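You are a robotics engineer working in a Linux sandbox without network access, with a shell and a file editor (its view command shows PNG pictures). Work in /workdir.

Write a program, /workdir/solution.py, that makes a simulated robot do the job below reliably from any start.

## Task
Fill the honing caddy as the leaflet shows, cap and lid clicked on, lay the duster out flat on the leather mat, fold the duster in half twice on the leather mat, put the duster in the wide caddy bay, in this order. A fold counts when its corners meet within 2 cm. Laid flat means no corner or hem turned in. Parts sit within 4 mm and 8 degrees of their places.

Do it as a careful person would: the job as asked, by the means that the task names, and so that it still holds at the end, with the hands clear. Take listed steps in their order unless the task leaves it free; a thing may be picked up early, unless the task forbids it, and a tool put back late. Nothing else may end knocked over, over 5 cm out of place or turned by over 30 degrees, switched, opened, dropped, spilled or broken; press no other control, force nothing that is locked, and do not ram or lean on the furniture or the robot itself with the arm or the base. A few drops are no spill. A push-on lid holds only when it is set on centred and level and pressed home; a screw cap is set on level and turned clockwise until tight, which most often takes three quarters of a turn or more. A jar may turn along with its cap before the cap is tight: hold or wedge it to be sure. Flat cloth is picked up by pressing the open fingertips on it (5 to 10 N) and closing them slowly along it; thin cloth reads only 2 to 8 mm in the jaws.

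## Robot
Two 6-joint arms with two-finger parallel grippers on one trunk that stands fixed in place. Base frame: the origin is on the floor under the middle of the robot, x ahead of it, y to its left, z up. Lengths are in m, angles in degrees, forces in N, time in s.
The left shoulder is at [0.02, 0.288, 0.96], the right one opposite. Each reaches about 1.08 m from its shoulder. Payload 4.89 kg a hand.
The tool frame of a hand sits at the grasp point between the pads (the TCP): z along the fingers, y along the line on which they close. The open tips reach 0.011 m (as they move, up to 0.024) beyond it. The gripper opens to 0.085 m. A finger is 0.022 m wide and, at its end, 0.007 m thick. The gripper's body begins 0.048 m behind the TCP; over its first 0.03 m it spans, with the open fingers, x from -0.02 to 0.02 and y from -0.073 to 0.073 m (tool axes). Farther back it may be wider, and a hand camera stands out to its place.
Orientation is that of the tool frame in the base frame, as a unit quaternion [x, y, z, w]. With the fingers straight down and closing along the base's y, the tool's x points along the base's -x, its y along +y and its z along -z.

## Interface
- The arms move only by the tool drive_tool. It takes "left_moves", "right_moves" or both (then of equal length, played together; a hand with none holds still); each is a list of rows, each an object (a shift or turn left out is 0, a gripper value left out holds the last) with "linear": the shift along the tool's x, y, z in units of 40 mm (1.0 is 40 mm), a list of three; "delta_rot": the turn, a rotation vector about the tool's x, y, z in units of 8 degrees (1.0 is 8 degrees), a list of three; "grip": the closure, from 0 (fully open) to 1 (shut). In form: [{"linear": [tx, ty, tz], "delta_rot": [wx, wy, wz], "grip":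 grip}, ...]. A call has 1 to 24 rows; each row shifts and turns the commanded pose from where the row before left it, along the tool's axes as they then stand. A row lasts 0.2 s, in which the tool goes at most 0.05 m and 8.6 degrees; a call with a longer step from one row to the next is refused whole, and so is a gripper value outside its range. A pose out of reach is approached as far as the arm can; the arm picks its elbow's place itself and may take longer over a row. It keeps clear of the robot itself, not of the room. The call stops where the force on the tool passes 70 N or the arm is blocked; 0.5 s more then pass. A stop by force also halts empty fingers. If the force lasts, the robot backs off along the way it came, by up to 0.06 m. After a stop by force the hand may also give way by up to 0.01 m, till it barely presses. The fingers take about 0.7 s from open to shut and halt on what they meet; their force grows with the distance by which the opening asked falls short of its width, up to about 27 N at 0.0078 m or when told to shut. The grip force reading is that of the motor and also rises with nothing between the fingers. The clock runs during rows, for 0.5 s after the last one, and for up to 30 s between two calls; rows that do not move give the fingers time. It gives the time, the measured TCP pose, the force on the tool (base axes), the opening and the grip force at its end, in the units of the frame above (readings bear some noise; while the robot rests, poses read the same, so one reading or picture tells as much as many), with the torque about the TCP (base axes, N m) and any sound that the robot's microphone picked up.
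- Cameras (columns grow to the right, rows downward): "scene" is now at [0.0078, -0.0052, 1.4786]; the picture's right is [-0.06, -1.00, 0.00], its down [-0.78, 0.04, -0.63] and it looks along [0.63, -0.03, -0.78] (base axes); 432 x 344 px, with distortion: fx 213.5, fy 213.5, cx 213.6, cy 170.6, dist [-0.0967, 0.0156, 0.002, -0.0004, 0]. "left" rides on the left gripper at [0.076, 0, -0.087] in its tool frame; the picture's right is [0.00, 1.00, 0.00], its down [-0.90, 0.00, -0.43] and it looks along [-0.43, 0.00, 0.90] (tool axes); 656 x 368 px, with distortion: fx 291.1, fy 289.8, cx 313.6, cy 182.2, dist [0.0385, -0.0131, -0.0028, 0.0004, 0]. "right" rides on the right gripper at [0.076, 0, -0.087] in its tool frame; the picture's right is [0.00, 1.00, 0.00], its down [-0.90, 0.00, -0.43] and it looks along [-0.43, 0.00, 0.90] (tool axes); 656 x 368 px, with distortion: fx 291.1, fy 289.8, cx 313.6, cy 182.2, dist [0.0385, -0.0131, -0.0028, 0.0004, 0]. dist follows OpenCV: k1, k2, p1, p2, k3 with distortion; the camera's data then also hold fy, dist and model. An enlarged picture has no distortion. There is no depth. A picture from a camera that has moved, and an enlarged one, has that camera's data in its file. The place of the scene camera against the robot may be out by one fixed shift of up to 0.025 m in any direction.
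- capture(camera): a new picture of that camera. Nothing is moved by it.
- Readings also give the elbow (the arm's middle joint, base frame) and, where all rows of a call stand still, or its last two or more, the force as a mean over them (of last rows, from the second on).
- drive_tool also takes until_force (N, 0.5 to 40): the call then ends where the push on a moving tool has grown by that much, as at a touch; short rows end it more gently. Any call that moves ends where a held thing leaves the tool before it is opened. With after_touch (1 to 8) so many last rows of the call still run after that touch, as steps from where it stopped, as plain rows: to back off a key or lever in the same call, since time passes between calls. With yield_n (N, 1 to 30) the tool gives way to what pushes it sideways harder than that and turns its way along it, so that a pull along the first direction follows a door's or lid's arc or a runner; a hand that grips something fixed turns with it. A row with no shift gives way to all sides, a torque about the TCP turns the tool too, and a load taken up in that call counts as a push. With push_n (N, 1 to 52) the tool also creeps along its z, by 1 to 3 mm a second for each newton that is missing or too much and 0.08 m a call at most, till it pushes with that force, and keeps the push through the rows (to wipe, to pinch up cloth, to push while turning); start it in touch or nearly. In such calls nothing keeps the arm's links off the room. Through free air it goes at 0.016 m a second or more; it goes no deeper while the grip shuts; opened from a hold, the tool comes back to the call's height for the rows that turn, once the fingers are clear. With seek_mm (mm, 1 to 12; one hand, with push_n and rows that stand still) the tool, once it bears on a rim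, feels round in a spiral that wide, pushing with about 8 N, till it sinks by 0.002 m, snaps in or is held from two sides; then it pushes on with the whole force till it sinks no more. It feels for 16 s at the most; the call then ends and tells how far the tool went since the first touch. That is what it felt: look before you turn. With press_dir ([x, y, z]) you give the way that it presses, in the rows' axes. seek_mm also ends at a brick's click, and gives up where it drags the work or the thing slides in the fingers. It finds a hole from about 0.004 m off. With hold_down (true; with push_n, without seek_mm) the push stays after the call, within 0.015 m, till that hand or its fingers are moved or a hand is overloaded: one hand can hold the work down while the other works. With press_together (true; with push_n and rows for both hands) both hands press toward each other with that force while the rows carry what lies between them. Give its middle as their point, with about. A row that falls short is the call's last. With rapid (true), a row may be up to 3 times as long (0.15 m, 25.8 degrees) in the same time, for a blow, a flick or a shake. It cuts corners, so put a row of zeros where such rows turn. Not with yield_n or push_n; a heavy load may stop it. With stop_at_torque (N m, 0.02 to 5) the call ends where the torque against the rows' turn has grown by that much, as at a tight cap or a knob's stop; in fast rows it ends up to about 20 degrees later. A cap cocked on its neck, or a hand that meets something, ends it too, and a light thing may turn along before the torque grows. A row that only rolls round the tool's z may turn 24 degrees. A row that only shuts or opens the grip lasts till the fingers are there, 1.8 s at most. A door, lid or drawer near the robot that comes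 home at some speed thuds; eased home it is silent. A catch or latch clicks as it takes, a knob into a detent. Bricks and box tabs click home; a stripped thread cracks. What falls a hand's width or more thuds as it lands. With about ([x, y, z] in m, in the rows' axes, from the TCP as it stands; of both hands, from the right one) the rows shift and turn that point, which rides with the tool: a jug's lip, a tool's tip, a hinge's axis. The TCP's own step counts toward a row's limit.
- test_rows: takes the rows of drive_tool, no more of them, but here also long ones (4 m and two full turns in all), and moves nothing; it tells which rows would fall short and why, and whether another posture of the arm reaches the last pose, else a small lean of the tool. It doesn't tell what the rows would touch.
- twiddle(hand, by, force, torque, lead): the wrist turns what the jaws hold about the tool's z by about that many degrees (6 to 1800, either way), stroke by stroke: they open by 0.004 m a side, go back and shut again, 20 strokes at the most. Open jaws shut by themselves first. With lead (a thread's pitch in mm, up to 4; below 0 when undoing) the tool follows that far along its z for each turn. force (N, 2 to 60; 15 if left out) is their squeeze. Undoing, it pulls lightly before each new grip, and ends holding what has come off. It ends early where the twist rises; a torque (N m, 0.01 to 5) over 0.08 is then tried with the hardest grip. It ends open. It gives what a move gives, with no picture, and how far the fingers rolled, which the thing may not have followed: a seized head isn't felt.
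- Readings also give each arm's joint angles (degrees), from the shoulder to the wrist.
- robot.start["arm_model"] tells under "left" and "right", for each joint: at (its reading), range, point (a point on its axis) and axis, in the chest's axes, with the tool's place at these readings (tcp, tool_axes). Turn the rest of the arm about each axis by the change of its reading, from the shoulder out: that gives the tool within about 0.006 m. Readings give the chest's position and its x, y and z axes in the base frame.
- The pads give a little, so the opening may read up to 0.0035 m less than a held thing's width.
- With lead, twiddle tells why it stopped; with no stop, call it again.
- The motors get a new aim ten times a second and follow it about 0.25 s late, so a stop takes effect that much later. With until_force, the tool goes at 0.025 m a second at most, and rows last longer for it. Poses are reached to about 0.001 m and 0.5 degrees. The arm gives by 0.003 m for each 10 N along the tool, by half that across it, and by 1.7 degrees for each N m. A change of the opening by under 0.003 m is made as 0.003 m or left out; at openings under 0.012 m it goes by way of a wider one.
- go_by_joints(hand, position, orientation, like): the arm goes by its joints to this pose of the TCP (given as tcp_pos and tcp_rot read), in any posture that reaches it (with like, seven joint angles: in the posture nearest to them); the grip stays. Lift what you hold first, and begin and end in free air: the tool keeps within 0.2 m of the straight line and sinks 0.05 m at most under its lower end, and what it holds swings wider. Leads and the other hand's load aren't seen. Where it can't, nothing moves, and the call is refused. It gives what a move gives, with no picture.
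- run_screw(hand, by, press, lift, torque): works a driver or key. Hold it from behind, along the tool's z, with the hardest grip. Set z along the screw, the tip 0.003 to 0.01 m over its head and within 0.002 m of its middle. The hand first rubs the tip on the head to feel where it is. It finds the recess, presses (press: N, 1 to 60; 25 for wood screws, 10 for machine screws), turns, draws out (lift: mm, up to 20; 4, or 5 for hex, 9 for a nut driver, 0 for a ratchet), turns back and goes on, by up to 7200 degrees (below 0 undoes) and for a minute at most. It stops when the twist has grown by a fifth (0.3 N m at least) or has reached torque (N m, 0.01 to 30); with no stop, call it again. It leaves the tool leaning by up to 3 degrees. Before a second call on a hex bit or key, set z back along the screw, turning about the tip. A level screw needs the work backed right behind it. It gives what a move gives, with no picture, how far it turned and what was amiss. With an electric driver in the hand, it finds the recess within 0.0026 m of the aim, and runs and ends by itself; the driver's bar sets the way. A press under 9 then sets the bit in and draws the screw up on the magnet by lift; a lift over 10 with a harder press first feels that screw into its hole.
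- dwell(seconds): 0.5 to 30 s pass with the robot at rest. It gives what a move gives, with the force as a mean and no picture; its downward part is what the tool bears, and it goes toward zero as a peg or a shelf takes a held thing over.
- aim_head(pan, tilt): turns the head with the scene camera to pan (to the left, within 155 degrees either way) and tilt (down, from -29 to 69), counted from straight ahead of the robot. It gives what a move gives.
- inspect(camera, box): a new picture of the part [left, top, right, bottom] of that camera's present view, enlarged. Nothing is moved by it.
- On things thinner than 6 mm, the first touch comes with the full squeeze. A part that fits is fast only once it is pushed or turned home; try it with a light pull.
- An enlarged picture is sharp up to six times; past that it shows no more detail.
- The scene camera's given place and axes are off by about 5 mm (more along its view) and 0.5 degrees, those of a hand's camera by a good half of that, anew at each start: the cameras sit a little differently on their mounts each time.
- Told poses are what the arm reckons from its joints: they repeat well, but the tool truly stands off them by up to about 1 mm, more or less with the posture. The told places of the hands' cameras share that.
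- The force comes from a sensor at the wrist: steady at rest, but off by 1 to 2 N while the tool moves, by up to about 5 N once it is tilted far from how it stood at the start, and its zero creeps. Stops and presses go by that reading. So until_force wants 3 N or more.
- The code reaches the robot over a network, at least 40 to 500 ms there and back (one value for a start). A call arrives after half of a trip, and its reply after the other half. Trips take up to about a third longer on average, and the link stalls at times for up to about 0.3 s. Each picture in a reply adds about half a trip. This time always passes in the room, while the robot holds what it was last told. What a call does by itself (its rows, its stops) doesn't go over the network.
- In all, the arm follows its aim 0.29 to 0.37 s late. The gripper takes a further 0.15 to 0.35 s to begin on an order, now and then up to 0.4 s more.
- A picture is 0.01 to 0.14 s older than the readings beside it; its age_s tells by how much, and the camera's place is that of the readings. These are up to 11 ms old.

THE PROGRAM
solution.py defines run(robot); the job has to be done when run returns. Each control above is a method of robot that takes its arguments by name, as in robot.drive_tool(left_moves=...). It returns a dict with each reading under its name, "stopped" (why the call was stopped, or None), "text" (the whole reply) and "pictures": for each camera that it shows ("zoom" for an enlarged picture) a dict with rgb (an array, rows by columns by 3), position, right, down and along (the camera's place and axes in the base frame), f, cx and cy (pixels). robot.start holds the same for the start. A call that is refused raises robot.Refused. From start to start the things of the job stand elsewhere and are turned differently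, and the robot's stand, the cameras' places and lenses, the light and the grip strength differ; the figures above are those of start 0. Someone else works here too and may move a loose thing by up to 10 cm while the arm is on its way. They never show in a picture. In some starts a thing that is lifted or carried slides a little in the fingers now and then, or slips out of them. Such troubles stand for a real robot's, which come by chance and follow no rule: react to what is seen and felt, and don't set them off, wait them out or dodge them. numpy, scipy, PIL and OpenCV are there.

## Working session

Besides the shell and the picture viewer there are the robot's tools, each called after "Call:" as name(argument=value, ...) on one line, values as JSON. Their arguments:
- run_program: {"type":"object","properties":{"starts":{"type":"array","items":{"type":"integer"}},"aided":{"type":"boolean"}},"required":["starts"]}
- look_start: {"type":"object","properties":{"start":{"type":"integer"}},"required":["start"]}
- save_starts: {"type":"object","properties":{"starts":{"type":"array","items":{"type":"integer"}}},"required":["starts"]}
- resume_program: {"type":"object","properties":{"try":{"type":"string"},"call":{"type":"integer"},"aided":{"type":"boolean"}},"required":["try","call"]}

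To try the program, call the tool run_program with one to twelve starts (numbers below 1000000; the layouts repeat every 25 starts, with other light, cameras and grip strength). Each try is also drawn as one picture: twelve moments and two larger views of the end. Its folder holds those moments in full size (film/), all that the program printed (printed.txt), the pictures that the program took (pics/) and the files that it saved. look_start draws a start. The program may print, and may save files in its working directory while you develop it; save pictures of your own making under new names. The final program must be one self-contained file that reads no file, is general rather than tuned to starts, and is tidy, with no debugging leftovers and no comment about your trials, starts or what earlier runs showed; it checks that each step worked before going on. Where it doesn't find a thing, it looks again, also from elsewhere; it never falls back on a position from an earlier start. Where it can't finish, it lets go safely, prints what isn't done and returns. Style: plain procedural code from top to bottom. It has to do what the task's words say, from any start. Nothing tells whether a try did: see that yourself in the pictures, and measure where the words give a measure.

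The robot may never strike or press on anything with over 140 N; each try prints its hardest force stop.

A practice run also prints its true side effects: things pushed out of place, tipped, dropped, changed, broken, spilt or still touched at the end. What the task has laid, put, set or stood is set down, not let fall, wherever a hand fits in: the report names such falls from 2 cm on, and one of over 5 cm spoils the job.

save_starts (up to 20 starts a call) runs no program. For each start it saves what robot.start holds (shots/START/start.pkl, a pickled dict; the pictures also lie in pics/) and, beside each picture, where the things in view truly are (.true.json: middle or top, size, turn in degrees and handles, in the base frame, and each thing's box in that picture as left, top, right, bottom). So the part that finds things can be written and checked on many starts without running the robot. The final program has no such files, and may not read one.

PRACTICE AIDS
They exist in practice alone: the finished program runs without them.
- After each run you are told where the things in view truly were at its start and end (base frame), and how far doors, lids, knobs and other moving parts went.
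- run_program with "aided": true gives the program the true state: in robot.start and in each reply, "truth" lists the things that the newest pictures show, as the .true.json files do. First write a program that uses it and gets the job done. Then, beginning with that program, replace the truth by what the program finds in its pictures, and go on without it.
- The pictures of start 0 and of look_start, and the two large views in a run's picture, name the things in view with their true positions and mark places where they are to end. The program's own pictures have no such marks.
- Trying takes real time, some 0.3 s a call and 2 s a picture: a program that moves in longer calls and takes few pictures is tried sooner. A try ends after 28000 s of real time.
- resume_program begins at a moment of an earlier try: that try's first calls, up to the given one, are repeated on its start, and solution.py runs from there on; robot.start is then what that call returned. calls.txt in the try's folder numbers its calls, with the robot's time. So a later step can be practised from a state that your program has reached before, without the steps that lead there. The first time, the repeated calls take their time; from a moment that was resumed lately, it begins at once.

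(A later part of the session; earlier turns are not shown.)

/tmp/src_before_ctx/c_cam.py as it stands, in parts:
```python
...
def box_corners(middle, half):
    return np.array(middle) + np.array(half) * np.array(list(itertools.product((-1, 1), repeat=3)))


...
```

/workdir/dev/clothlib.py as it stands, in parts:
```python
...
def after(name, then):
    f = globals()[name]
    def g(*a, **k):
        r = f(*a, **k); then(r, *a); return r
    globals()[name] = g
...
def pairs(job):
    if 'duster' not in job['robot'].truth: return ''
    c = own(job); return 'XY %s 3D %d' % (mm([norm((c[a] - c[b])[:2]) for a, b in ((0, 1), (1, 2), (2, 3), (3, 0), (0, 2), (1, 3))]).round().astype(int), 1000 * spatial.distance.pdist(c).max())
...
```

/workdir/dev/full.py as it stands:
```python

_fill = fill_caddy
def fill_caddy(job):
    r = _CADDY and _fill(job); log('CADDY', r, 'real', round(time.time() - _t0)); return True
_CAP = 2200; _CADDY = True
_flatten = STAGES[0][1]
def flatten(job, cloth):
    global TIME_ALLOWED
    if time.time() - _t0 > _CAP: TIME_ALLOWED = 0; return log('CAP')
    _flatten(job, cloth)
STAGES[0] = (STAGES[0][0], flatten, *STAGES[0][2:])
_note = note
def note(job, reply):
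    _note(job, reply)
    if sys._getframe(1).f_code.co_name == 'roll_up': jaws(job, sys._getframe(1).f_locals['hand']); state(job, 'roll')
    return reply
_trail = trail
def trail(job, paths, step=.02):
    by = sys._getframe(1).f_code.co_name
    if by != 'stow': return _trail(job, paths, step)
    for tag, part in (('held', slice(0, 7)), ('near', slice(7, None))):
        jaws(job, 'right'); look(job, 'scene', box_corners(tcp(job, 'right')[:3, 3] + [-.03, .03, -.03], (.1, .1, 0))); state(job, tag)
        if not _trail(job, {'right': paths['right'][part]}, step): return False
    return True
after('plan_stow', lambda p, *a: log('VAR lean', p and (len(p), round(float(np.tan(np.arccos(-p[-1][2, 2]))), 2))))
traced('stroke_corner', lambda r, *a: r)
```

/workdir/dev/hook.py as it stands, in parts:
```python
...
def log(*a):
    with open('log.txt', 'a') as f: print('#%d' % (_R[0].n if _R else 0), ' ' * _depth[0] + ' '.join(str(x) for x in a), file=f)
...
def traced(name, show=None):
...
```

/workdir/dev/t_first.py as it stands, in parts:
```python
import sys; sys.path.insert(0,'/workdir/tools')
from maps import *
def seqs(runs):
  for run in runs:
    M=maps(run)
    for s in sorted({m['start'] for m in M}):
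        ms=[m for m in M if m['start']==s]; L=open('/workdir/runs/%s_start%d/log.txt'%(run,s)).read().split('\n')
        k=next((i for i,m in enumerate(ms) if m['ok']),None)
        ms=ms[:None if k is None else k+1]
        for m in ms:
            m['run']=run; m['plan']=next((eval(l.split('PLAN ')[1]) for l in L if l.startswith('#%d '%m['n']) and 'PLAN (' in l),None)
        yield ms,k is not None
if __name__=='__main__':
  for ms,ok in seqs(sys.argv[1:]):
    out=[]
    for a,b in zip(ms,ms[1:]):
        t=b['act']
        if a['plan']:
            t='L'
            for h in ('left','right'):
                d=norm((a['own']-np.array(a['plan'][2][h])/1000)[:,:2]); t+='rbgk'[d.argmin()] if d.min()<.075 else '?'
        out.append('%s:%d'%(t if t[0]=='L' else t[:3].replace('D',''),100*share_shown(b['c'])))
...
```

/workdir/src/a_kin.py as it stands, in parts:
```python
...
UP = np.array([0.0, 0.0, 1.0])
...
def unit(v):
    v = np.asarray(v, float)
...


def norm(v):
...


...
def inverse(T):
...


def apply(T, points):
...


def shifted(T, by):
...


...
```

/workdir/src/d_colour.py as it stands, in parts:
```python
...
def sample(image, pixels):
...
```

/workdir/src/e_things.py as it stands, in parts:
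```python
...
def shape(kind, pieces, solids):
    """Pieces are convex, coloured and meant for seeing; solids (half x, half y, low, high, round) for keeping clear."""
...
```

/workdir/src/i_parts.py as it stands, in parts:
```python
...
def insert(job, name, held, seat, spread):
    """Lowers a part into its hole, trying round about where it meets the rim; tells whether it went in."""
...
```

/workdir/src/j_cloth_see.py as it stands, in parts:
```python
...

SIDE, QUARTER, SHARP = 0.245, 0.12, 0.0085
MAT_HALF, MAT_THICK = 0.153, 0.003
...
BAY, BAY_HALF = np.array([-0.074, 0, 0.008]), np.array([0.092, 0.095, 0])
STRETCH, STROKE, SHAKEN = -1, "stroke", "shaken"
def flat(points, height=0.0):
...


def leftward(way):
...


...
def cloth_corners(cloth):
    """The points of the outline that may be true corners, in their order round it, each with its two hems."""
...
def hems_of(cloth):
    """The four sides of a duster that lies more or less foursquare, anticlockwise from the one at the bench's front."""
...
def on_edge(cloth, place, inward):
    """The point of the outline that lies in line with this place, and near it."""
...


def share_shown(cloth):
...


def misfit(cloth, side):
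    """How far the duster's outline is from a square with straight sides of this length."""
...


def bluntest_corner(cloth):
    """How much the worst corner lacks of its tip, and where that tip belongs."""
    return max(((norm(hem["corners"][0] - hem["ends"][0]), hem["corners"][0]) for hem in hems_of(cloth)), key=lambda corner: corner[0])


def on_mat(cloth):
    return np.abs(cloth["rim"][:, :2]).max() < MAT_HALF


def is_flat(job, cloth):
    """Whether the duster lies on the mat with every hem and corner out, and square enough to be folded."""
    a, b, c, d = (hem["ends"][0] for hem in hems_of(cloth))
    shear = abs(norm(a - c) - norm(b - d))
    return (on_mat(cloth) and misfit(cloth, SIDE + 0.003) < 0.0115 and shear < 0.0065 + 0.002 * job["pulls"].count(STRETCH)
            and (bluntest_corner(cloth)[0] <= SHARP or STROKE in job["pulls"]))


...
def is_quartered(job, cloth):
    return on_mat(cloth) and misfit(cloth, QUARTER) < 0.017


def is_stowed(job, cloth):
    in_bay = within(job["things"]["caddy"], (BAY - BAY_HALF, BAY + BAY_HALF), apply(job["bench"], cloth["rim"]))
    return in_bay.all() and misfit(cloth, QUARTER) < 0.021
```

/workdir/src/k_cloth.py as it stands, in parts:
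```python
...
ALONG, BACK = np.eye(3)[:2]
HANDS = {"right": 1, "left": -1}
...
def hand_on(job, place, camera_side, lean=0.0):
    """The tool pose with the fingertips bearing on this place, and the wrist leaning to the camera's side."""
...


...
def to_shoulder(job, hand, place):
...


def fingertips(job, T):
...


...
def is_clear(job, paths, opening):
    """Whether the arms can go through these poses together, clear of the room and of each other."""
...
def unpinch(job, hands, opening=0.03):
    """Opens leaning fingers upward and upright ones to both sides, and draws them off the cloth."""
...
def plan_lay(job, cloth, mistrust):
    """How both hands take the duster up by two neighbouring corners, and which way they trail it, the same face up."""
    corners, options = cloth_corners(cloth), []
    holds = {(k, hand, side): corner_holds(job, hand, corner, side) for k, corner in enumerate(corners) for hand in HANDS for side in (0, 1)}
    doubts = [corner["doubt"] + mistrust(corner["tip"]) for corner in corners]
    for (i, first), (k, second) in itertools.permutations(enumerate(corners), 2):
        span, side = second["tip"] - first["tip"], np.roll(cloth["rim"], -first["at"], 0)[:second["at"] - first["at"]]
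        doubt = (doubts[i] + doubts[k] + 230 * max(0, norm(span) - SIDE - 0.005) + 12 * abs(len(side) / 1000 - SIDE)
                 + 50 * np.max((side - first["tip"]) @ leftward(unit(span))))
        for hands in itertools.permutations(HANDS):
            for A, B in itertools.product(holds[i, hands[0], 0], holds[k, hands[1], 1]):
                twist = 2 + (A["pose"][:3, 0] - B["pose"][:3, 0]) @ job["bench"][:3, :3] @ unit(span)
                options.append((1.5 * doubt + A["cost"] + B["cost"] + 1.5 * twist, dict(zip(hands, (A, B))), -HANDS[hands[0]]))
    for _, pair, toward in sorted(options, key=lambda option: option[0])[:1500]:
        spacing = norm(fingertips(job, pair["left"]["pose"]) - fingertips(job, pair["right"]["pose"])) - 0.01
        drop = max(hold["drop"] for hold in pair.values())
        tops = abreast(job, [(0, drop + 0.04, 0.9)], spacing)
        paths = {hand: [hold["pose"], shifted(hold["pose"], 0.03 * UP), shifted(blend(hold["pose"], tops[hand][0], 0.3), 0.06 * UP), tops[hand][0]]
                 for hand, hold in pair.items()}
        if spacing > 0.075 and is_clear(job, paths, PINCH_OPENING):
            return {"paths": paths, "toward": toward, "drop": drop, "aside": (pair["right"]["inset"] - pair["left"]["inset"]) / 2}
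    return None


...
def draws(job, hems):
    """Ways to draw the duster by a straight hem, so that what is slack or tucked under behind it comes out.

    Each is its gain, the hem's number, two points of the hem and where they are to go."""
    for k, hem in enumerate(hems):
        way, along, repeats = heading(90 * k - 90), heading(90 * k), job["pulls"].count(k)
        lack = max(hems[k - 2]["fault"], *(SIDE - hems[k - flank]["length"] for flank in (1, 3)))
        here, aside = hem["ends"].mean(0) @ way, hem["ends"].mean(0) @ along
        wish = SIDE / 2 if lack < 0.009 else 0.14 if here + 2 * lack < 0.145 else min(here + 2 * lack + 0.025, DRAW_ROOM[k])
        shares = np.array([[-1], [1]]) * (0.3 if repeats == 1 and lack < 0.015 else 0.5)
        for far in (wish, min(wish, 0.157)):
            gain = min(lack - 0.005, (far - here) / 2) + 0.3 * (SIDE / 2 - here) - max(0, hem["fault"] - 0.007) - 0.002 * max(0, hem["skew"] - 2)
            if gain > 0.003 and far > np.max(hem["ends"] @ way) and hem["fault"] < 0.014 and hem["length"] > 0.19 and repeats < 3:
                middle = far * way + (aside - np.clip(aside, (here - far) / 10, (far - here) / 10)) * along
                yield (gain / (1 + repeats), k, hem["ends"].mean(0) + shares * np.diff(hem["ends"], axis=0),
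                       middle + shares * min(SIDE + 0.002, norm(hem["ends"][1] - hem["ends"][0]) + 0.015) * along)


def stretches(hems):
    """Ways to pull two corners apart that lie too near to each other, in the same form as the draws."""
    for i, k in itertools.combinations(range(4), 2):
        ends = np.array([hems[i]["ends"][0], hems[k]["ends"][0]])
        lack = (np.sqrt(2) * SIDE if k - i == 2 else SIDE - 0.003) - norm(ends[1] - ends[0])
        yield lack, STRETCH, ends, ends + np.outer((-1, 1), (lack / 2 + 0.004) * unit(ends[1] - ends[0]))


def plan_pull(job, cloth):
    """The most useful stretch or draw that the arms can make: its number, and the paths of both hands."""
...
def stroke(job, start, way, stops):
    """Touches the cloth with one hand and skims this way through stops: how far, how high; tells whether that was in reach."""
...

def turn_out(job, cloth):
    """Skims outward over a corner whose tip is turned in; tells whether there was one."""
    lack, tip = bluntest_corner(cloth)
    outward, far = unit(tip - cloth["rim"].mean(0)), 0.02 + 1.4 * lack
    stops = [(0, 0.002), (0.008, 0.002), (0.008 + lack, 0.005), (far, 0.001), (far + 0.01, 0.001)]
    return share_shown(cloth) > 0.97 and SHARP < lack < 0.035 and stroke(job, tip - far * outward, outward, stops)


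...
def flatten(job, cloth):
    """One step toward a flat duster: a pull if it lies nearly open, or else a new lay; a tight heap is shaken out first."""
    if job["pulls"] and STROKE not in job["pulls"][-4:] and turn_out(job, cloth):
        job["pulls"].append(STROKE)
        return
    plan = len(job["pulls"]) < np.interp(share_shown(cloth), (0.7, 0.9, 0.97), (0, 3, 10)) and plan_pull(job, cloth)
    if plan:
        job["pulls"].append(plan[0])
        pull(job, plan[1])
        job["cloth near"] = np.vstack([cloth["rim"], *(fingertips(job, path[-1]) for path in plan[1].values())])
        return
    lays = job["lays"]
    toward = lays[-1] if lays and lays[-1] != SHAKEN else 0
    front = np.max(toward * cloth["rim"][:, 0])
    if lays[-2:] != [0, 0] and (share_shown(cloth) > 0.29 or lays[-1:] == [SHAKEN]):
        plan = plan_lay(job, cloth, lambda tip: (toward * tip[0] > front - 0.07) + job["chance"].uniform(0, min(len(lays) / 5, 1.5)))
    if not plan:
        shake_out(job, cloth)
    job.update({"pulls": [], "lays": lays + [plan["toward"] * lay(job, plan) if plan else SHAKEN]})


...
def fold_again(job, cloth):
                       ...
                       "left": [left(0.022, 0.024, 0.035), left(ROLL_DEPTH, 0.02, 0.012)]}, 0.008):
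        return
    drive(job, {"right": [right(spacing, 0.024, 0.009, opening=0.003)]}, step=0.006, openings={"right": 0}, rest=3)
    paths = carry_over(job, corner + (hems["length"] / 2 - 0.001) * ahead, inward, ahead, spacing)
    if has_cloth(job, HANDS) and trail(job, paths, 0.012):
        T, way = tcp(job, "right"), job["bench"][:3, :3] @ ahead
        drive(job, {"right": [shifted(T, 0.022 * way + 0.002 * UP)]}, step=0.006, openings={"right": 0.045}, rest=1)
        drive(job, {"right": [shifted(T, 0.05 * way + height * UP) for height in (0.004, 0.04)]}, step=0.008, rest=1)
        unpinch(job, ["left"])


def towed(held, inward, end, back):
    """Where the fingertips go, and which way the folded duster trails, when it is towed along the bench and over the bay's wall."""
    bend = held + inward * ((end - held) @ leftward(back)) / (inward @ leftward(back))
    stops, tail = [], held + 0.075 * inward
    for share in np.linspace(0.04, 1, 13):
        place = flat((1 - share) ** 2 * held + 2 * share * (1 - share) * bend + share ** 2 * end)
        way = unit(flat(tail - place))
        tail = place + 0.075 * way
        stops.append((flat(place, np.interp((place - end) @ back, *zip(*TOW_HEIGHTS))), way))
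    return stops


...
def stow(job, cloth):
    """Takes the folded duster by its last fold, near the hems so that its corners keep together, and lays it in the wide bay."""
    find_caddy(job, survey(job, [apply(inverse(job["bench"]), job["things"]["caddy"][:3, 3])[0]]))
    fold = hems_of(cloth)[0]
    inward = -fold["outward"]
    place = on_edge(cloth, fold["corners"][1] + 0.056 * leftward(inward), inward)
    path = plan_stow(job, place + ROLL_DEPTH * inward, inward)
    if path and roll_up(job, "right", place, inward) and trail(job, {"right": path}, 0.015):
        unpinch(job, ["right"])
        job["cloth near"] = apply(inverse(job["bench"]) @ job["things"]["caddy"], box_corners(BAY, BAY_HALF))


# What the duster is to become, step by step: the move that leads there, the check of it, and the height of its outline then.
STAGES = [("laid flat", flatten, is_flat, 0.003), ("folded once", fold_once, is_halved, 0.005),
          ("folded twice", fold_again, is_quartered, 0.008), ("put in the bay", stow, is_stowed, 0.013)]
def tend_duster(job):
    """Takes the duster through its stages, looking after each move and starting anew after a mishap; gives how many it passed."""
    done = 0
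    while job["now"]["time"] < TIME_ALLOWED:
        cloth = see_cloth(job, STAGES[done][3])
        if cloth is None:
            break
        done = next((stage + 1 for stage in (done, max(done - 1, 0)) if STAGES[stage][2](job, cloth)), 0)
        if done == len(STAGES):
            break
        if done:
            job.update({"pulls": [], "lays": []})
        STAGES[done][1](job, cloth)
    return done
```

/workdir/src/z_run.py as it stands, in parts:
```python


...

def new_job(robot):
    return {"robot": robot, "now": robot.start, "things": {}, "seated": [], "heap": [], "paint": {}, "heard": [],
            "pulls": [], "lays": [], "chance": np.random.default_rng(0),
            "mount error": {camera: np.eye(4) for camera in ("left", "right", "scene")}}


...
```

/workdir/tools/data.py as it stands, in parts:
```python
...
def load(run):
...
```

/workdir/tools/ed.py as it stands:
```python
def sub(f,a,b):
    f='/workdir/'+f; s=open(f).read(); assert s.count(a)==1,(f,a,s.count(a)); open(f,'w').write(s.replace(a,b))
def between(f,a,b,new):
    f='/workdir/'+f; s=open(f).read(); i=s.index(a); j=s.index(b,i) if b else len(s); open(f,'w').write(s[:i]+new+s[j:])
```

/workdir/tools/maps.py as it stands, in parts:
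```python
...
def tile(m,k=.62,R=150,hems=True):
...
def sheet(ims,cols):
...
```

View /workdir/pics/m1.png

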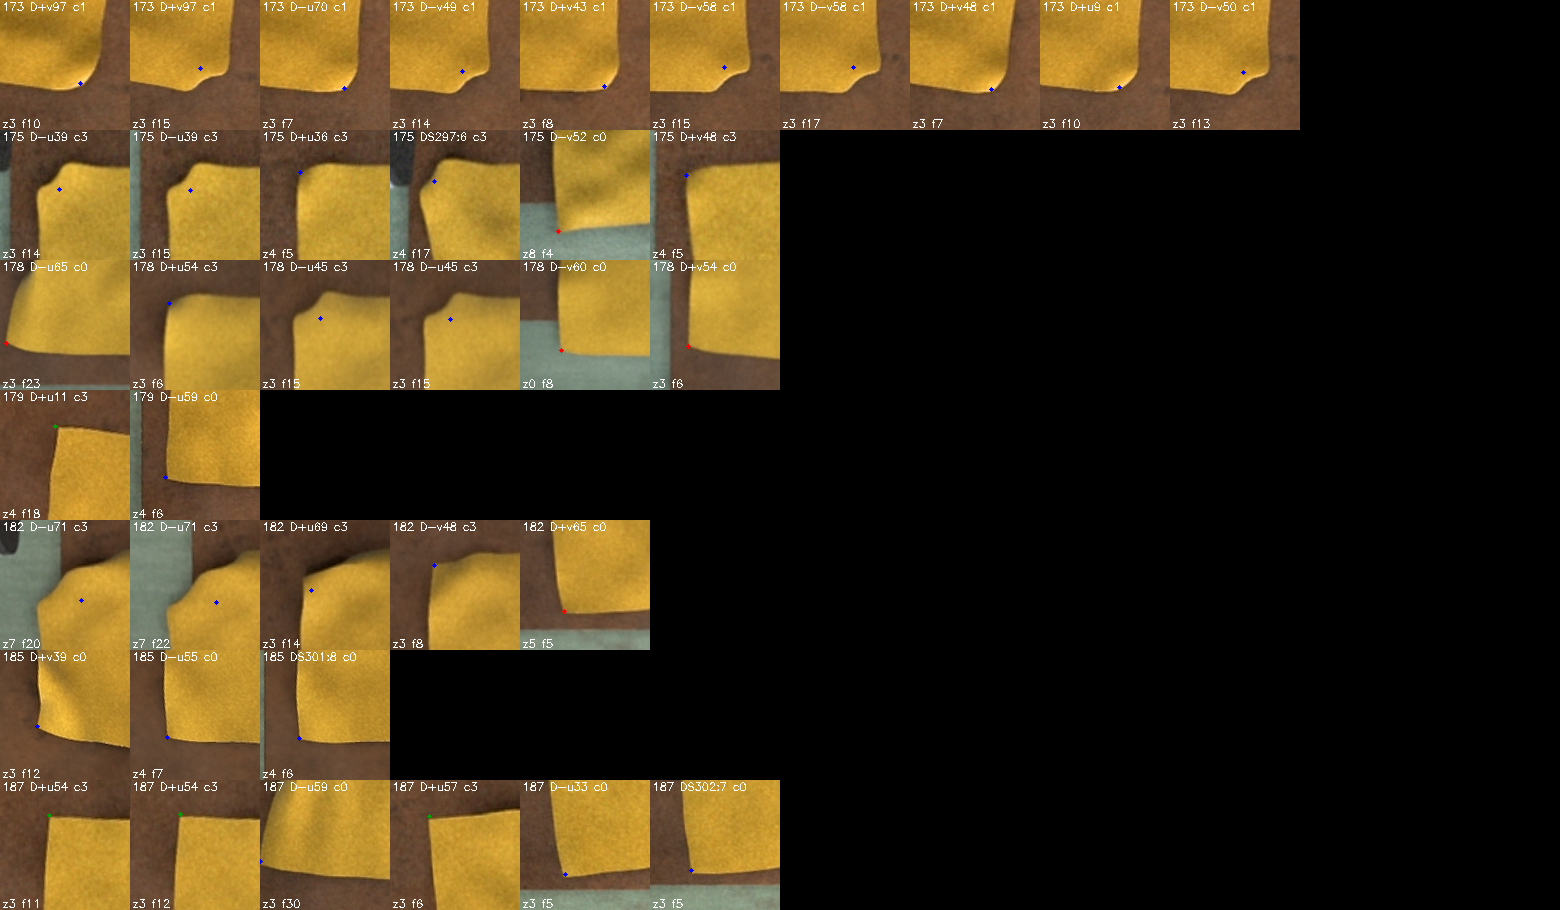

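```bash
cd /workdir && python3 - <<'EOF'
import sys; sys.path.insert(0,'tools')
from ed import sub
J,K='src/j_cloth_see.py','src/k_cloth.py'
sub(J,'SIDE, QUARTER, SHARP = 0.245, 0.12, 0.0085','''SIDE, QUARTER = 0.245, 0.12
# The inner plies of the second fold come out long; a duster with one diagonal longer by this much makes up for that.
SHEAR = 0.006''')
s=open(J).read(); a=s.index('def bluntest_corner'); b=s.index('def on_mat')
s=s[:a]+'''def short_ply(job, cloth):
    """How far the folded duster's top ply falls short of the other corners, and the side at whose start these lie.

    Such a ply leaves a notch in the outline, and its edge shows as a step in brightness."""
    hem = max(hems_of(cloth), key=lambda hem: hem["outward"] @ job["open side"])
    tip, outward, along = hem["corners"][0], hem["outward"], leftward(hem["outward"])
    rim = cloth["rim"][np.argsort(norm(cloth["rim"] - tip))[:85]]
    notch = norm(rim[np.argmax(rim @ (outward - 0.4 * along))] - rim[np.argmax(rim @ (0.3 * outward - along))])
    slopes = [np.dstack(np.gradient(ndimage.gaussian_filter(cloth["shade"].mean(0), blur))[::-1]) @ outward[:2] for blur in (3, 0.6)]
    steps = ((slopes[0] - slopes[1]) * ndimage.binary_erosion(cloth["area"], iterations=5)).astype(np.float32)
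    depths, slants = np.reshape(np.meshgrid(np.arange(42) / 1000, np.linspace(-0.1, 0.35, 10)), (2, -1, 1, 1))
    lines = on_edge(cloth, tip + 0.018 * along, outward) - depths * outward + (along + slants * outward) * np.arange(-6, 27)[:, None] / 1000
    scores = sample(steps, 1000 * (lines - cloth["origin"])[..., :2]).mean(1)
    return max(0.8 * notch - 0.002, (scores.max() > 0.012) * (depths + 0.018 * slants).flat[scores.argmax()]), hem


'''+s[b:]
open(J,'w').write(s)
sub(J,'''    shear = abs(norm(a - c) - norm(b - d))
    return (on_mat(cloth) and misfit(cloth, SIDE + 0.003) < 0.0115 and shear < 0.0065 + 0.002 * job["pulls"].count(STRETCH)
            and (bluntest_corner(cloth)[0] <= SHARP or STROKE in job["pulls"]))''','''    askew = abs(norm(a - c) - norm(b - d) - SHEAR)
    return on_mat(cloth) and misfit(cloth, SIDE + 0.003) < 0.0115 and askew < 0.004 + 0.003 * job["pulls"].count(STRETCH)''')
sub(J,'return on_mat(cloth) and misfit(cloth, QUARTER) < 0.017','return on_mat(cloth) and misfit(cloth, QUARTER) < 0.018 and short_ply(job, cloth)[0] < 0.02')
sub(J,'return in_bay.all() and misfit(cloth, QUARTER) < 0.021','return in_bay.all() and misfit(cloth, QUARTER) < 0.021 and short_ply(job, cloth)[0] < 0.021')
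sub(K,'wish = SIDE / 2 if lack < 0.009 else 0.14 if here + 2 * lack < 0.145 else','wish = 0.14 if lack < 0.009 or here + 2 * lack < 0.145 else')
sub(K,'lack = (np.sqrt(2) * SIDE if k - i == 2 else','lack = (np.sqrt(2) * SIDE + (0.5 - i) * SHEAR if k - i == 2 else')
sub(K,'''    """Skims outward over a corner whose tip is turned in; tells whether there was one."""
    lack, tip = bluntest_corner(cloth)
    outward, far = unit(tip - cloth["rim"].mean(0)), 0.02 + 1.4 * lack
    stops = [(0, 0.002), (0.008, 0.002), (0.008 + lack, 0.005), (far, 0.001), (far + 0.01, 0.001)]
    return share_shown(cloth) > 0.97 and SHARP < lack < 0.035 and stroke(job, tip - far * outward, outward, stops)
''','''    """Skims outward over a corner that is still turned in after trailing behind this hem; tells whether there was one."""
    hems = hems_of(cloth)
    hem = max(hems[drawn - 2], hems[drawn - 1], key=lambda hem: norm(hem["corners"][0] - hem["ends"][0]))
    tip, lack = hem["corners"][0], norm(hem["corners"][0] - hem["ends"][0])
    outward, far = unit(tip - cloth["rim"].mean(0)), 0.02 + 1.4 * lack
    stops = [(0, 0.002), (0.008, 0.002), (0.008 + lack, 0.005), (far, 0.001), (far + 0.01, 0.001)]
    return share_shown(cloth) > 0.97 and 0.0115 < lack < 0.03 and stroke(job, tip - far * outward, outward, stops)
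''')
sub(K,'def turn_out(job, cloth):','def turn_out(job, cloth, drawn):')
sub(K,'''    if job["pulls"] and STROKE not in job["pulls"][-4:] and turn_out(job, cloth):
        job["pulls"].append(STROKE)
        return
    plan = len(job["pulls"]) < np.interp(share_shown(cloth), (0.7, 0.9, 0.97), (0, 3, 10)) and plan_pull(job, cloth)
    if plan:
        job["pulls"].append(plan[0])
''','''    pulls, lays = job["pulls"], job["lays"]
    if len(pulls) > 1 and pulls[-1] in range(4) and STROKE not in pulls[-4:] and turn_out(job, cloth, pulls[-1]):
        pulls.append(STROKE)
        return
    plan = len(pulls) < np.interp(share_shown(cloth), (0.7, 0.9, 0.97), (0, 3, 12)) and plan_pull(job, cloth)
    if plan:
        pulls.append(plan[0])
''')
sub(K,'''    lays = job["lays"]
    toward =''','''    toward =''')
sub(K,'''def towed(held''','''def even_up(job, cloth):
    """Draws the top ply of the folded duster out to the other corners if it falls short; tells whether it did so."""
    lack, hem = short_ply(job, cloth)
    outward, along = hem["outward"], leftward(hem["outward"])
    start, far = hem["corners"][0] - (lack + 0.015) * outward + 0.018 * along, 0.75 * lack - 0.003
    return lack > 0.0125 and misfit(cloth, QUARTER) < 0.04 and stroke(job, start, unit(outward + 0.5 * along), [(far, 0)])


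def towed(held''')
sub(K,'''        unpinch(job, ["left"])


def even_up''','''        unpinch(job, ["left"])
        job["open side"] = ahead


def even_up''')
sub(K,'''        job["cloth near"] = apply(inverse(job["bench"]) @ job["things"]["caddy"], box_corners(BAY, BAY_HALF))
''','''        job["cloth near"] = apply(inverse(job["bench"]) @ job["things"]["caddy"], box_corners(BAY, BAY_HALF))
        job["open side"] = fingertips(job, path[-2]) - fingertips(job, path[-1])
''')
sub(K,'''    done = 0
    while''','''    done = evened = 0
    while''')
sub(K,'''            break
        done = next(''','''            break
        if done >= 2 and evened < done and even_up(job, cloth):
            evened += 1
            continue
        done, evened = next(''')
sub(K,'if STAGES[stage][2](job, cloth)), 0)','if STAGES[stage][2](job, cloth)), 0), 0')
sub('src/z_run.py','"pulls": [], "lays": [], "chance"','"pulls": [], "lays": [], "open side": BACK, "chance"')
sub('dev/full.py',"traced('stroke_corner', lambda r, *a: r)","traced('stroke'); after('short_ply', lambda r, *a: log('LAG', round(1000 * r[0])))")
EOF
cat > dev/t_ply5.py <<'EOF'
import sys; sys.path.insert(0,'/workdir/tools')
from maps import *
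D=pickle.load(open('/tmp/ply.pkl','rb'))
for act,w in (('fold',BACK),('stow',-ALONG)):
    print(sorted((int(1000*spatial.distance.pdist(m['own']).max()),int(1000*short_ply({'open side':w},m['c'])[0]),int(1000*misfit(m['c'],QUARTER))) for m in D if m['act'][:4]==act and (act=='fold' or m['run']!='057')))
for m in D:
    if m['run'] in('059','063'):
        job=m['job']; job['open side']=BACK if m['act'][:4]=='fold' else -ALONG; lack,hem=short_ply(job,m['c']); o,a=hem['outward'],leftward(hem['outward']); start=hem['corners'][0]-.03*o+.018*a
        r=[(l,h[0]) for l,h in itertools.product((.15,.45,.8),HANDS) for T in [shifted(hand_on(job,start,to_shoulder(job,h,start),l),(start[2]-MAT_THICK)*.6*UP)] if is_clear(job,{h:[T,shifted(T,job['bench'][:3,:3]@(.012*o))]},0.)]
        print(m['start'],m['act'][:4],r[:1],end='; ')
EOF
python3 dev/t_ply5.py; python3 tools/lays.py 063 200 8 177; cp pics/m1.png pics/a.png; python3 tools/lays.py 059 200 8 152 163 171; python3 -c "
import cv2,numpy as np; cv2.imwrite('pics/m1.png',np.vstack([cv2.imread('pics/a.png'),cv2.imread('pics/m1.png')]))"
```

```text
[(7, 4, 7), (7, 8, 11), (8, 2, 4), (8, 6, 6), (8, 10, 7), (9, 1, 5), (9, 5, 10), (10, 1, 7), (10, 4, 5), (10, 5, 5), (10, 6, 7), (10, 7, 6), (12, 8, 10), (12, 10, 12), (12, 12, 6), (13, 10, 4), (14, 5, 8), (14, 6, 11), (14, 12, 12), (15, 7, 8), (15, 12, 9), (15, 16, 9), (16, 13, 15), (16, 17, 13), (16, 23, 10), (17, 7, 11), (17, 15, 11), (18, 2, 5), (18, 12, 13), (18, 20, 13), (19, 21, 18), (20, 13, 15), (21, 23, 12), (22, 18, 13), (23, 20, 17), (32, 22, 17), (37, 29, 18)]
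[(5, 4, 6), (5, 5, 10), (6, 0, 8), (6, 0, 13), (6, 1, 9), (7, 0, 4), (7, 2, 5), (7, 5, 7), (7, 6, 7), (7, 9, 9), (7, 11, 8), (8, 4, 6), (8, 6, 9), (9, 7, 9), (10, 7, 12), (12, 4, 4), (15, 14, 8), (17, 12, 18), (19, 17, 19), (20, 9, 15), (21, 2, 20), (24, 26, 10), (27, 24, 7), (27, 24, 18), (38, 34, 22)]
151 fold [(0.15, 'r')]; 151 stow [(0.15, 'r')]; 164 fold [(0.15, 'r')]; 164 stow [(0.15, 'r')]; 167 fold [(0.15, 'r')]; 167 stow [(0.15, 'r')]; 168 fold [(0.15, 'r')]; 168 stow [(0.15, 'r')]; 169 fold [(0.15, 'r')]; 169 stow [(0.15, 'r')]; 170 fold [(0.15, 'l')]; 170 stow [(0.15, 'r')]; 174 fold [(0.15, 'l')]; 174 stow [(0.15, 'r')]; 172 fold [(0.15, 'r')]; 172 stow [(0.15, 'r')]; 175 fold [(0.15, 'r')]; 175 stow [(0.15, 'r')]; 178 fold [(0.15, 'l')]; 178 stow [(0.15, 'r')]; 179 fold [(0.15, 'r')]; 179 stow [(0.15, 'r')]; 180 fold [(0.15, 'l')]; 180 stow [(0.15, 'r')]; 181 fold [(0.15, 'l')]; 181 stow [(0.15, 'r')]; 182 fold [(0.15, 'r')]; 182 stow [(0.15, 'r')]; 184 fold [(0.15, 'l')]; 184 stow [(0.15, 'r')]; 185 fold [(0.15, 'l')]; 187 fold [(0.15, 'r')]; 187 stow [(0.15, 'r')]; 
```

View /workdir/pics/m1.png

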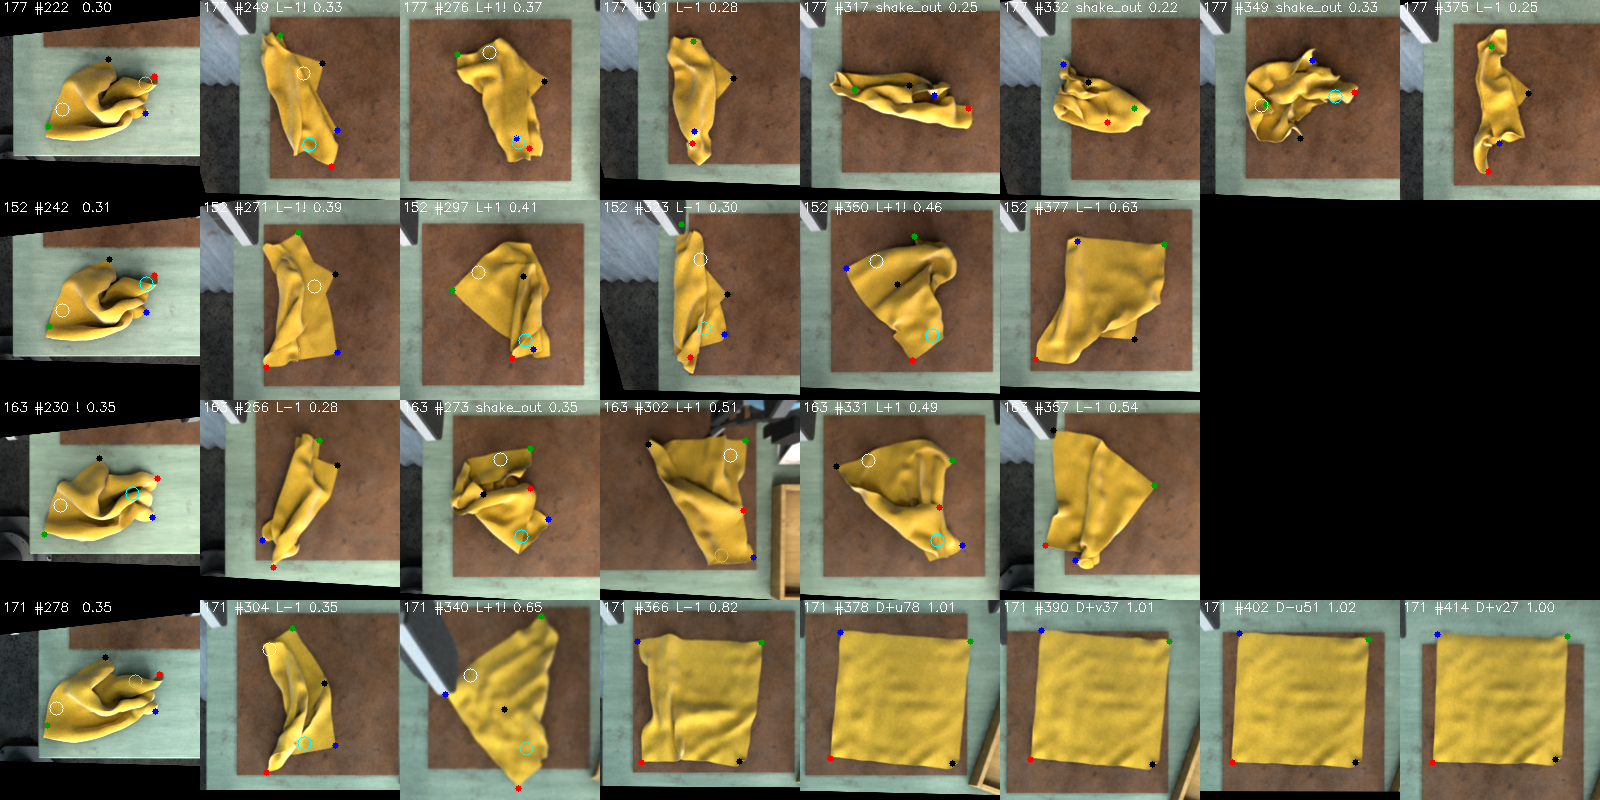

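```bash
cd /workdir && cat > dev/t_pair.py <<'EOF'
import sys; sys.path.insert(0,'/workdir/dev')
from t_first import *
rows=[]
for ms,ok in seqs(['051','056','057','058','059','063']):
    for n,m in enumerate(ms):
        c=m['c']
        if share_shown(c)>.8 or (m['run']=='056' and n>2): continue
        C=cloth_corners(c); pts=c['origin']+flat(np.argwhere(c['area'][::4,::4])[:,::-1]*4)/1000
        ids=[]
        for q in C:
            d=norm((m['own']-q['tip'])[:,:2]); ids.append(d.argmin() if d.min()<.025 else -1)
        for (i,a),(k,b) in itertools.permutations(enumerate(C),2):
            span=b['tip']-a['tip']; side=np.roll(c['rim'],-a['at'],0)[:b['at']-a['at']]; L=leftward(unit(span))
            between=[q['doubt'] for q in C if 0<(q['at']-a['at'])%len(c['rim'])<len(side)]
            rows.append(dict(key=(m['run'],m['start'],n),names='rbgk?'[ids[i]]+'rbgk?'[ids[k]],good=ids[i]>=0 and ids[k]>=0 and (ids[i]-ids[k])%2==1,share=share_shown(c),
              f=[a['doubt']+b['doubt'],max(0,norm(span)-SIDE-.005),abs(len(side)/1000-SIDE),np.max((side-a['tip'])@L),np.mean((pts-a['tip'])@L>0),max(0,len(side)/1000-SIDE),norm(span)/np.ptp(c['rim']@unit(span)),norm(span)/np.sqrt(share_shown(c))/SIDE,sum(np.exp(-np.array(between)))]))
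pickle.dump(rows,open('/tmp/pairs.pkl','wb')); print(len(rows))
EOF
python3 dev/t_pair.py; cat > dev/t_pair2.py <<'EOF'
import pickle,numpy as np,collections
from scipy.optimize import minimize
np.set_printoptions(suppress=True,precision=2,linewidth=170)
R=pickle.load(open('/tmp/pairs.pkl','rb')); X=np.array([r['f'] for r in R]); y=np.array([r['good'] for r in R])
G=collections.defaultdict(list)
for i,r in enumerate(R): G[r['key']].append(i)
def rate(w):
    s=X@w; top={k:v[np.argmin(s[v])] for k,v in G.items()}
    return 'first %.2f later %.2f'%(np.mean([y[i] for k,i in top.items() if k[2]==0]),np.mean([y[i] for k,i in top.items() if k[2]])),collections.Counter(R[i]['names'] for k,i in top.items() if k[2]==0)
print(rate(np.array([1,230,12,50,0,0,0,0,0])))
for cols in ([0,1,2,3],[0,1,2,3,4],[0,1,2,4],[0,1,2,4,5],[0,1,2,3,4,5,7],[0,1,2,4,5,8],list(range(9))):
    Z=np.column_stack([X[:,cols]/X[:,cols].std(0),np.ones(len(X))])
    r=minimize(lambda w:np.logaddexp(0,(2*y-1)*(Z@w)).sum()+.02*w@w,np.zeros(Z.shape[1])); w=np.zeros(9); w[cols]=r.x[:-1]/X[:,cols].std(0); print(round(r.fun),w,rate(w))
for k,v in G.items():
    if k[2]==0 and k[1] in (177,163,171):
        for i in sorted(v,key=lambda i:X[i]@[1,230,12,50,0,0,0,0,0])[:6]: print(k[1],R[i]['names'],X[i],round(X[i]@[1,230,12,50,0,0,0,0,0],1))
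EOF
python3 dev/t_pair2.py
```

```text
4556
('first 0.82 later 0.74', Counter({'kr': 50, '?k': 9, 'gk': 7, 'rg': 3, 'bg': 1, 'g?': 1}))
2069 [  0.37 974.14  -0.98   1.51   0.     0.     0.     0.     0.  ] ('first 0.59 later 0.77', Counter({'?k': 23, 'kg': 17, 'kr': 15, 'gk': 8, 'gr': 4, 'rk': 2, 'kb': 1, 'k?': 1}))
2069 [  0.37 975.62  -0.96   1.82  -0.07   0.     0.     0.     0.  ] ('first 0.59 later 0.77', Counter({'?k': 23, 'kg': 17, 'kr': 14, 'gk': 8, 'gr': 4, 'rk': 3, 'kb': 1, 'k?': 1}))
2069 [  0.36 974.73  -0.73   0.     0.22   0.     0.     0.     0.  ] ('first 0.58 later 0.76', Counter({'?k': 22, 'gk': 17, 'kr': 14, 'kg': 8, 'gr': 4, 'rk': 2, 'k?': 2, 'kb': 1, '?r': 1}))
2069 [  0.37 972.77  -1.42   0.     0.06   0.98   0.     0.     0.  ] ('first 0.56 later 0.76', Counter({'kg': 18, '?k': 15, 'k?': 11, 'rk': 8, 'gk': 7, 'kr': 7, 'gr': 4, 'bk': 1}))
2068 [  0.37 986.1   -1.98   1.58  -0.05   0.88   0.    -0.13   0.  ] ('first 0.58 later 0.78', Counter({'kg': 24, '?k': 19, 'kr': 13, 'k?': 6, 'gr': 4, 'rk': 2, 'gk': 2, 'bk': 1}))
2042 [  0.36 921.56  -0.63   0.     0.22  -2.59   0.     0.     0.86] ('first 0.55 later 0.73', Counter({'kg': 25, 'k?': 24, 'rk': 14, 'gr': 4, '??': 3, 'bk': 1}))
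2028 [  0.32 879.73  -3.18   2.79  -0.04  -1.32  -2.22   0.98   0.86] ('first 0.51 later 0.74', Counter({'kg': 24, 'k?': 22, 'rk': 12, '??': 4, '?g': 3, 'gr': 3, 'bk': 2, '?k': 1}))
163 ?k [ 1.9   0.    0.15 -0.    0.    0.    0.37  0.59  0.  ] 3.7
163 gk [1.75 0.   0.04 0.03 0.14 0.   0.84 1.22 0.21] 3.9
163 bg [2.63 0.   0.02 0.02 0.1  0.   0.93 1.42 0.  ] 4.0
163 kb [1.58 0.   0.03 0.05 0.15 0.   0.91 1.03 0.03] 4.6
163 g? [2.95 0.   0.13 0.   0.01 0.   0.63 0.72 0.  ] 4.7
163 kr [3.97 0.   0.11 0.01 0.02 0.   0.63 0.81 0.  ] 5.8
171 ?k [3.11 0.   0.04 0.   0.01 0.   0.4  0.64 0.03] 3.7
171 bg [2.78 0.   0.01 0.03 0.19 0.   0.99 1.54 0.  ] 4.2
171 gk [1.89 0.   0.08 0.04 0.18 0.08 0.91 1.33 0.16] 4.8
171 kb [3.   0.   0.05 0.03 0.05 0.   0.82 0.91 0.06] 5.1
171 g? [2.89 0.   0.13 0.01 0.04 0.   0.63 0.78 0.  ] 5.1
171 kr [ 3.9   0.    0.12 -0.    0.    0.    0.52  0.68  0.  ] 5.3
177 rg [1.99 0.   0.03 0.05 0.47 0.03 1.02 1.76 0.  ] 5.1
177 g? [3.39 0.   0.13 0.   0.02 0.   0.63 0.84 0.  ] 5.2
177 ?r [4.49 0.   0.06 0.   0.03 0.   0.39 0.56 0.  ] 5.4
177 ?r [3.76 0.   0.1  0.03 0.09 0.1  0.79 1.23 0.05] 6.7
177 g? [4.13 0.   0.03 0.05 0.3  0.03 0.8  1.34 0.08] 6.9
177 g? [5.64 0.   0.05 0.02 0.06 0.   0.71 1.04 0.08] 7.1
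```

```bash
cd /workdir && cat > dev/t_pair3.py <<'EOF'
import sys; sys.path.insert(0,'/workdir/dev')
from t_first import *
import multiprocessing as mp,time
S=[(m,(ms[n+1] if n+1<len(ms) else None)) for ms,ok in seqs(['057','058','059','063']) for n,m in enumerate(ms) if m['plan'] and (n==0 or share_shown(m['c'])<.5)]
def one(i):
    m,nx=S[i]; job=m['job']; job['heap']=job.get('heap',[]); t=time.time(); p=plan_lay(job,m['c'],lambda tip:0)
    def nm(P):
        t=''
        for h in ('left','right'):
            d=norm((m['own']-P[h])[:,:2]); t+='rbgk'[d.argmin()] if d.min()<.075 else '?'
        return t
    old={h:np.array(x)/1000 for h,x in m['plan'][2].items()}; new=p and {h:fingertips(job,x[0]) for h,x in p['paths'].items()}
    same=new and max(norm(old[h]-new[h]) for h in old)<.03
    return None if same else '%s %d #%d %.2f %s%s->%s  now %s (%.0fs)'%(m['run'],m['start'],m['n'],share_shown(m['c']),nm(old),m['plan'][0],nx and '%.2f'%share_shown(nx['c']),p and nm(new)+'%+d'%p['toward'],time.time()-t),new
with mp.Pool(8) as P: R=P.map(one,range(len(S)))
ims=[]
for (m,nx),(r,new) in zip(S,R):
    if r:
        print(r); im=tile(m,.72,hems=False)
        for h,x in m['plan'][2].items(): cv2.circle(im,m['P'](np.array(x)/1000),5,(0,0,255),1)
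        for h,x in (new or {}).items(): cv2.circle(im,m['P'](x),8,(0,255,255) if h=='left' else (255,255,0),2)
        ims.append(im)
sheet(ims,7); print(len(S))
EOF
python3 - <<'EOF'
import sys; sys.path.insert(0,'/workdir/tools')
from ed import sub
K='/workdir/src/k_cloth.py'
sub(K,'''        doubt = (doubts[i] + doubts[k] + 230 * max(0, norm(span) - SIDE - 0.005) + 12 * abs(len(side) / 1000 - SIDE)
                 + 50 * np.max((side - first["tip"]) @ leftward(unit(span))))
''','''        overhang = cv2.contourArea(np.float32(1000 * side[:, :2])) / cloth["area"].sum()
        doubt = (doubts[i] + doubts[k] + 230 * max(0, norm(span) - SIDE - 0.005) + 12 * abs(len(side) / 1000 - SIDE)
                 + 50 * np.max((side - first["tip"]) @ leftward(unit(span))) + 20 * max(0, overhang - 0.22))
''')
EOF
nproc; time python3 dev/t_pair3.py
```

```text
2
057 133 #48 0.49 br-1->0.66  now kr+1 (20s)
059 163 #331 0.49 kb-1->0.54  now gb+1 (10s)
063 177 #276 0.37 gb-1->0.28  now kb+1 (12s)
65Traceback (most recent call last):
  File "<stdin>", line 4, in <module>
  File "/workdir/tools/ed.py", line 2, in sub
    f='/workdir/'+f; s=open(f).read(); assert s.count(a)==1,(f,a,s.count(a)); open(f,'w').write(s.replace(a,b))
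                       ~~~~^^^
FileNotFoundError: [Errno 2] No such file or directory: '/workdir//workdir/src/k_cloth.py'

real	1m33.898s
user	2m48.759s
sys	0m2.957s
```

View /workdir/pics/m1.png

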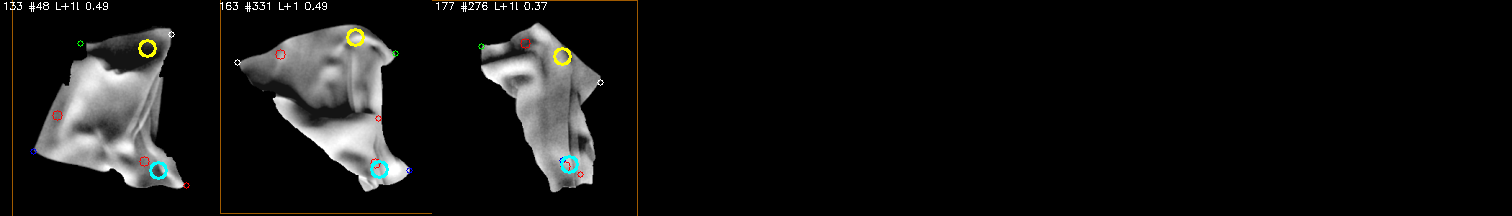

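```bash
cd /workdir && python3 - <<'EOF'
import sys; sys.path.insert(0,'/workdir/tools')
from ed import sub
K='src/k_cloth.py'
sub(K,'''        doubt = (doubts[i] + doubts[k] + 230 * max(0, norm(span) - SIDE - 0.005) + 12 * abs(len(side) / 1000 - SIDE)
                 + 50 * np.max((side - first["tip"]) @ leftward(unit(span))))
''','''        overhang = cv2.contourArea(np.float32(1000 * side[:, :2])) / cloth["area"].sum()
        doubt = (doubts[i] + doubts[k] + 230 * max(0, norm(span) - SIDE - 0.005) + 12 * abs(len(side) / 1000 - SIDE)
                 + 50 * np.max((side - first["tip"]) @ leftward(unit(span))) + 20 * max(0, overhang - 0.22))
''')
EOF
sed -i 's/Pool(8)/Pool(2)/' dev/t_pair3.py; OMP_NUM_THREADS=1 OPENBLAS_NUM_THREADS=1 python3 dev/t_pair3.py
```

```text
057 127 #21 0.30 gr-1->0.37  now kg-1 (3s)
057 133 #48 0.49 br-1->0.66  now kr+1 (2s)
058 102 #21 0.30 gr-1->0.40  now gr+1 (1s)
059 152 #242 0.31 gr-1->0.39  now ?r+1 (2s)
059 163 #331 0.49 kb-1->0.54  now gb+1 (1s)
063 177 #222 0.30 gr-1->0.33  now kg-1 (2s)
063 177 #276 0.37 gb-1->0.28  now kb+1 (1s)
65
```

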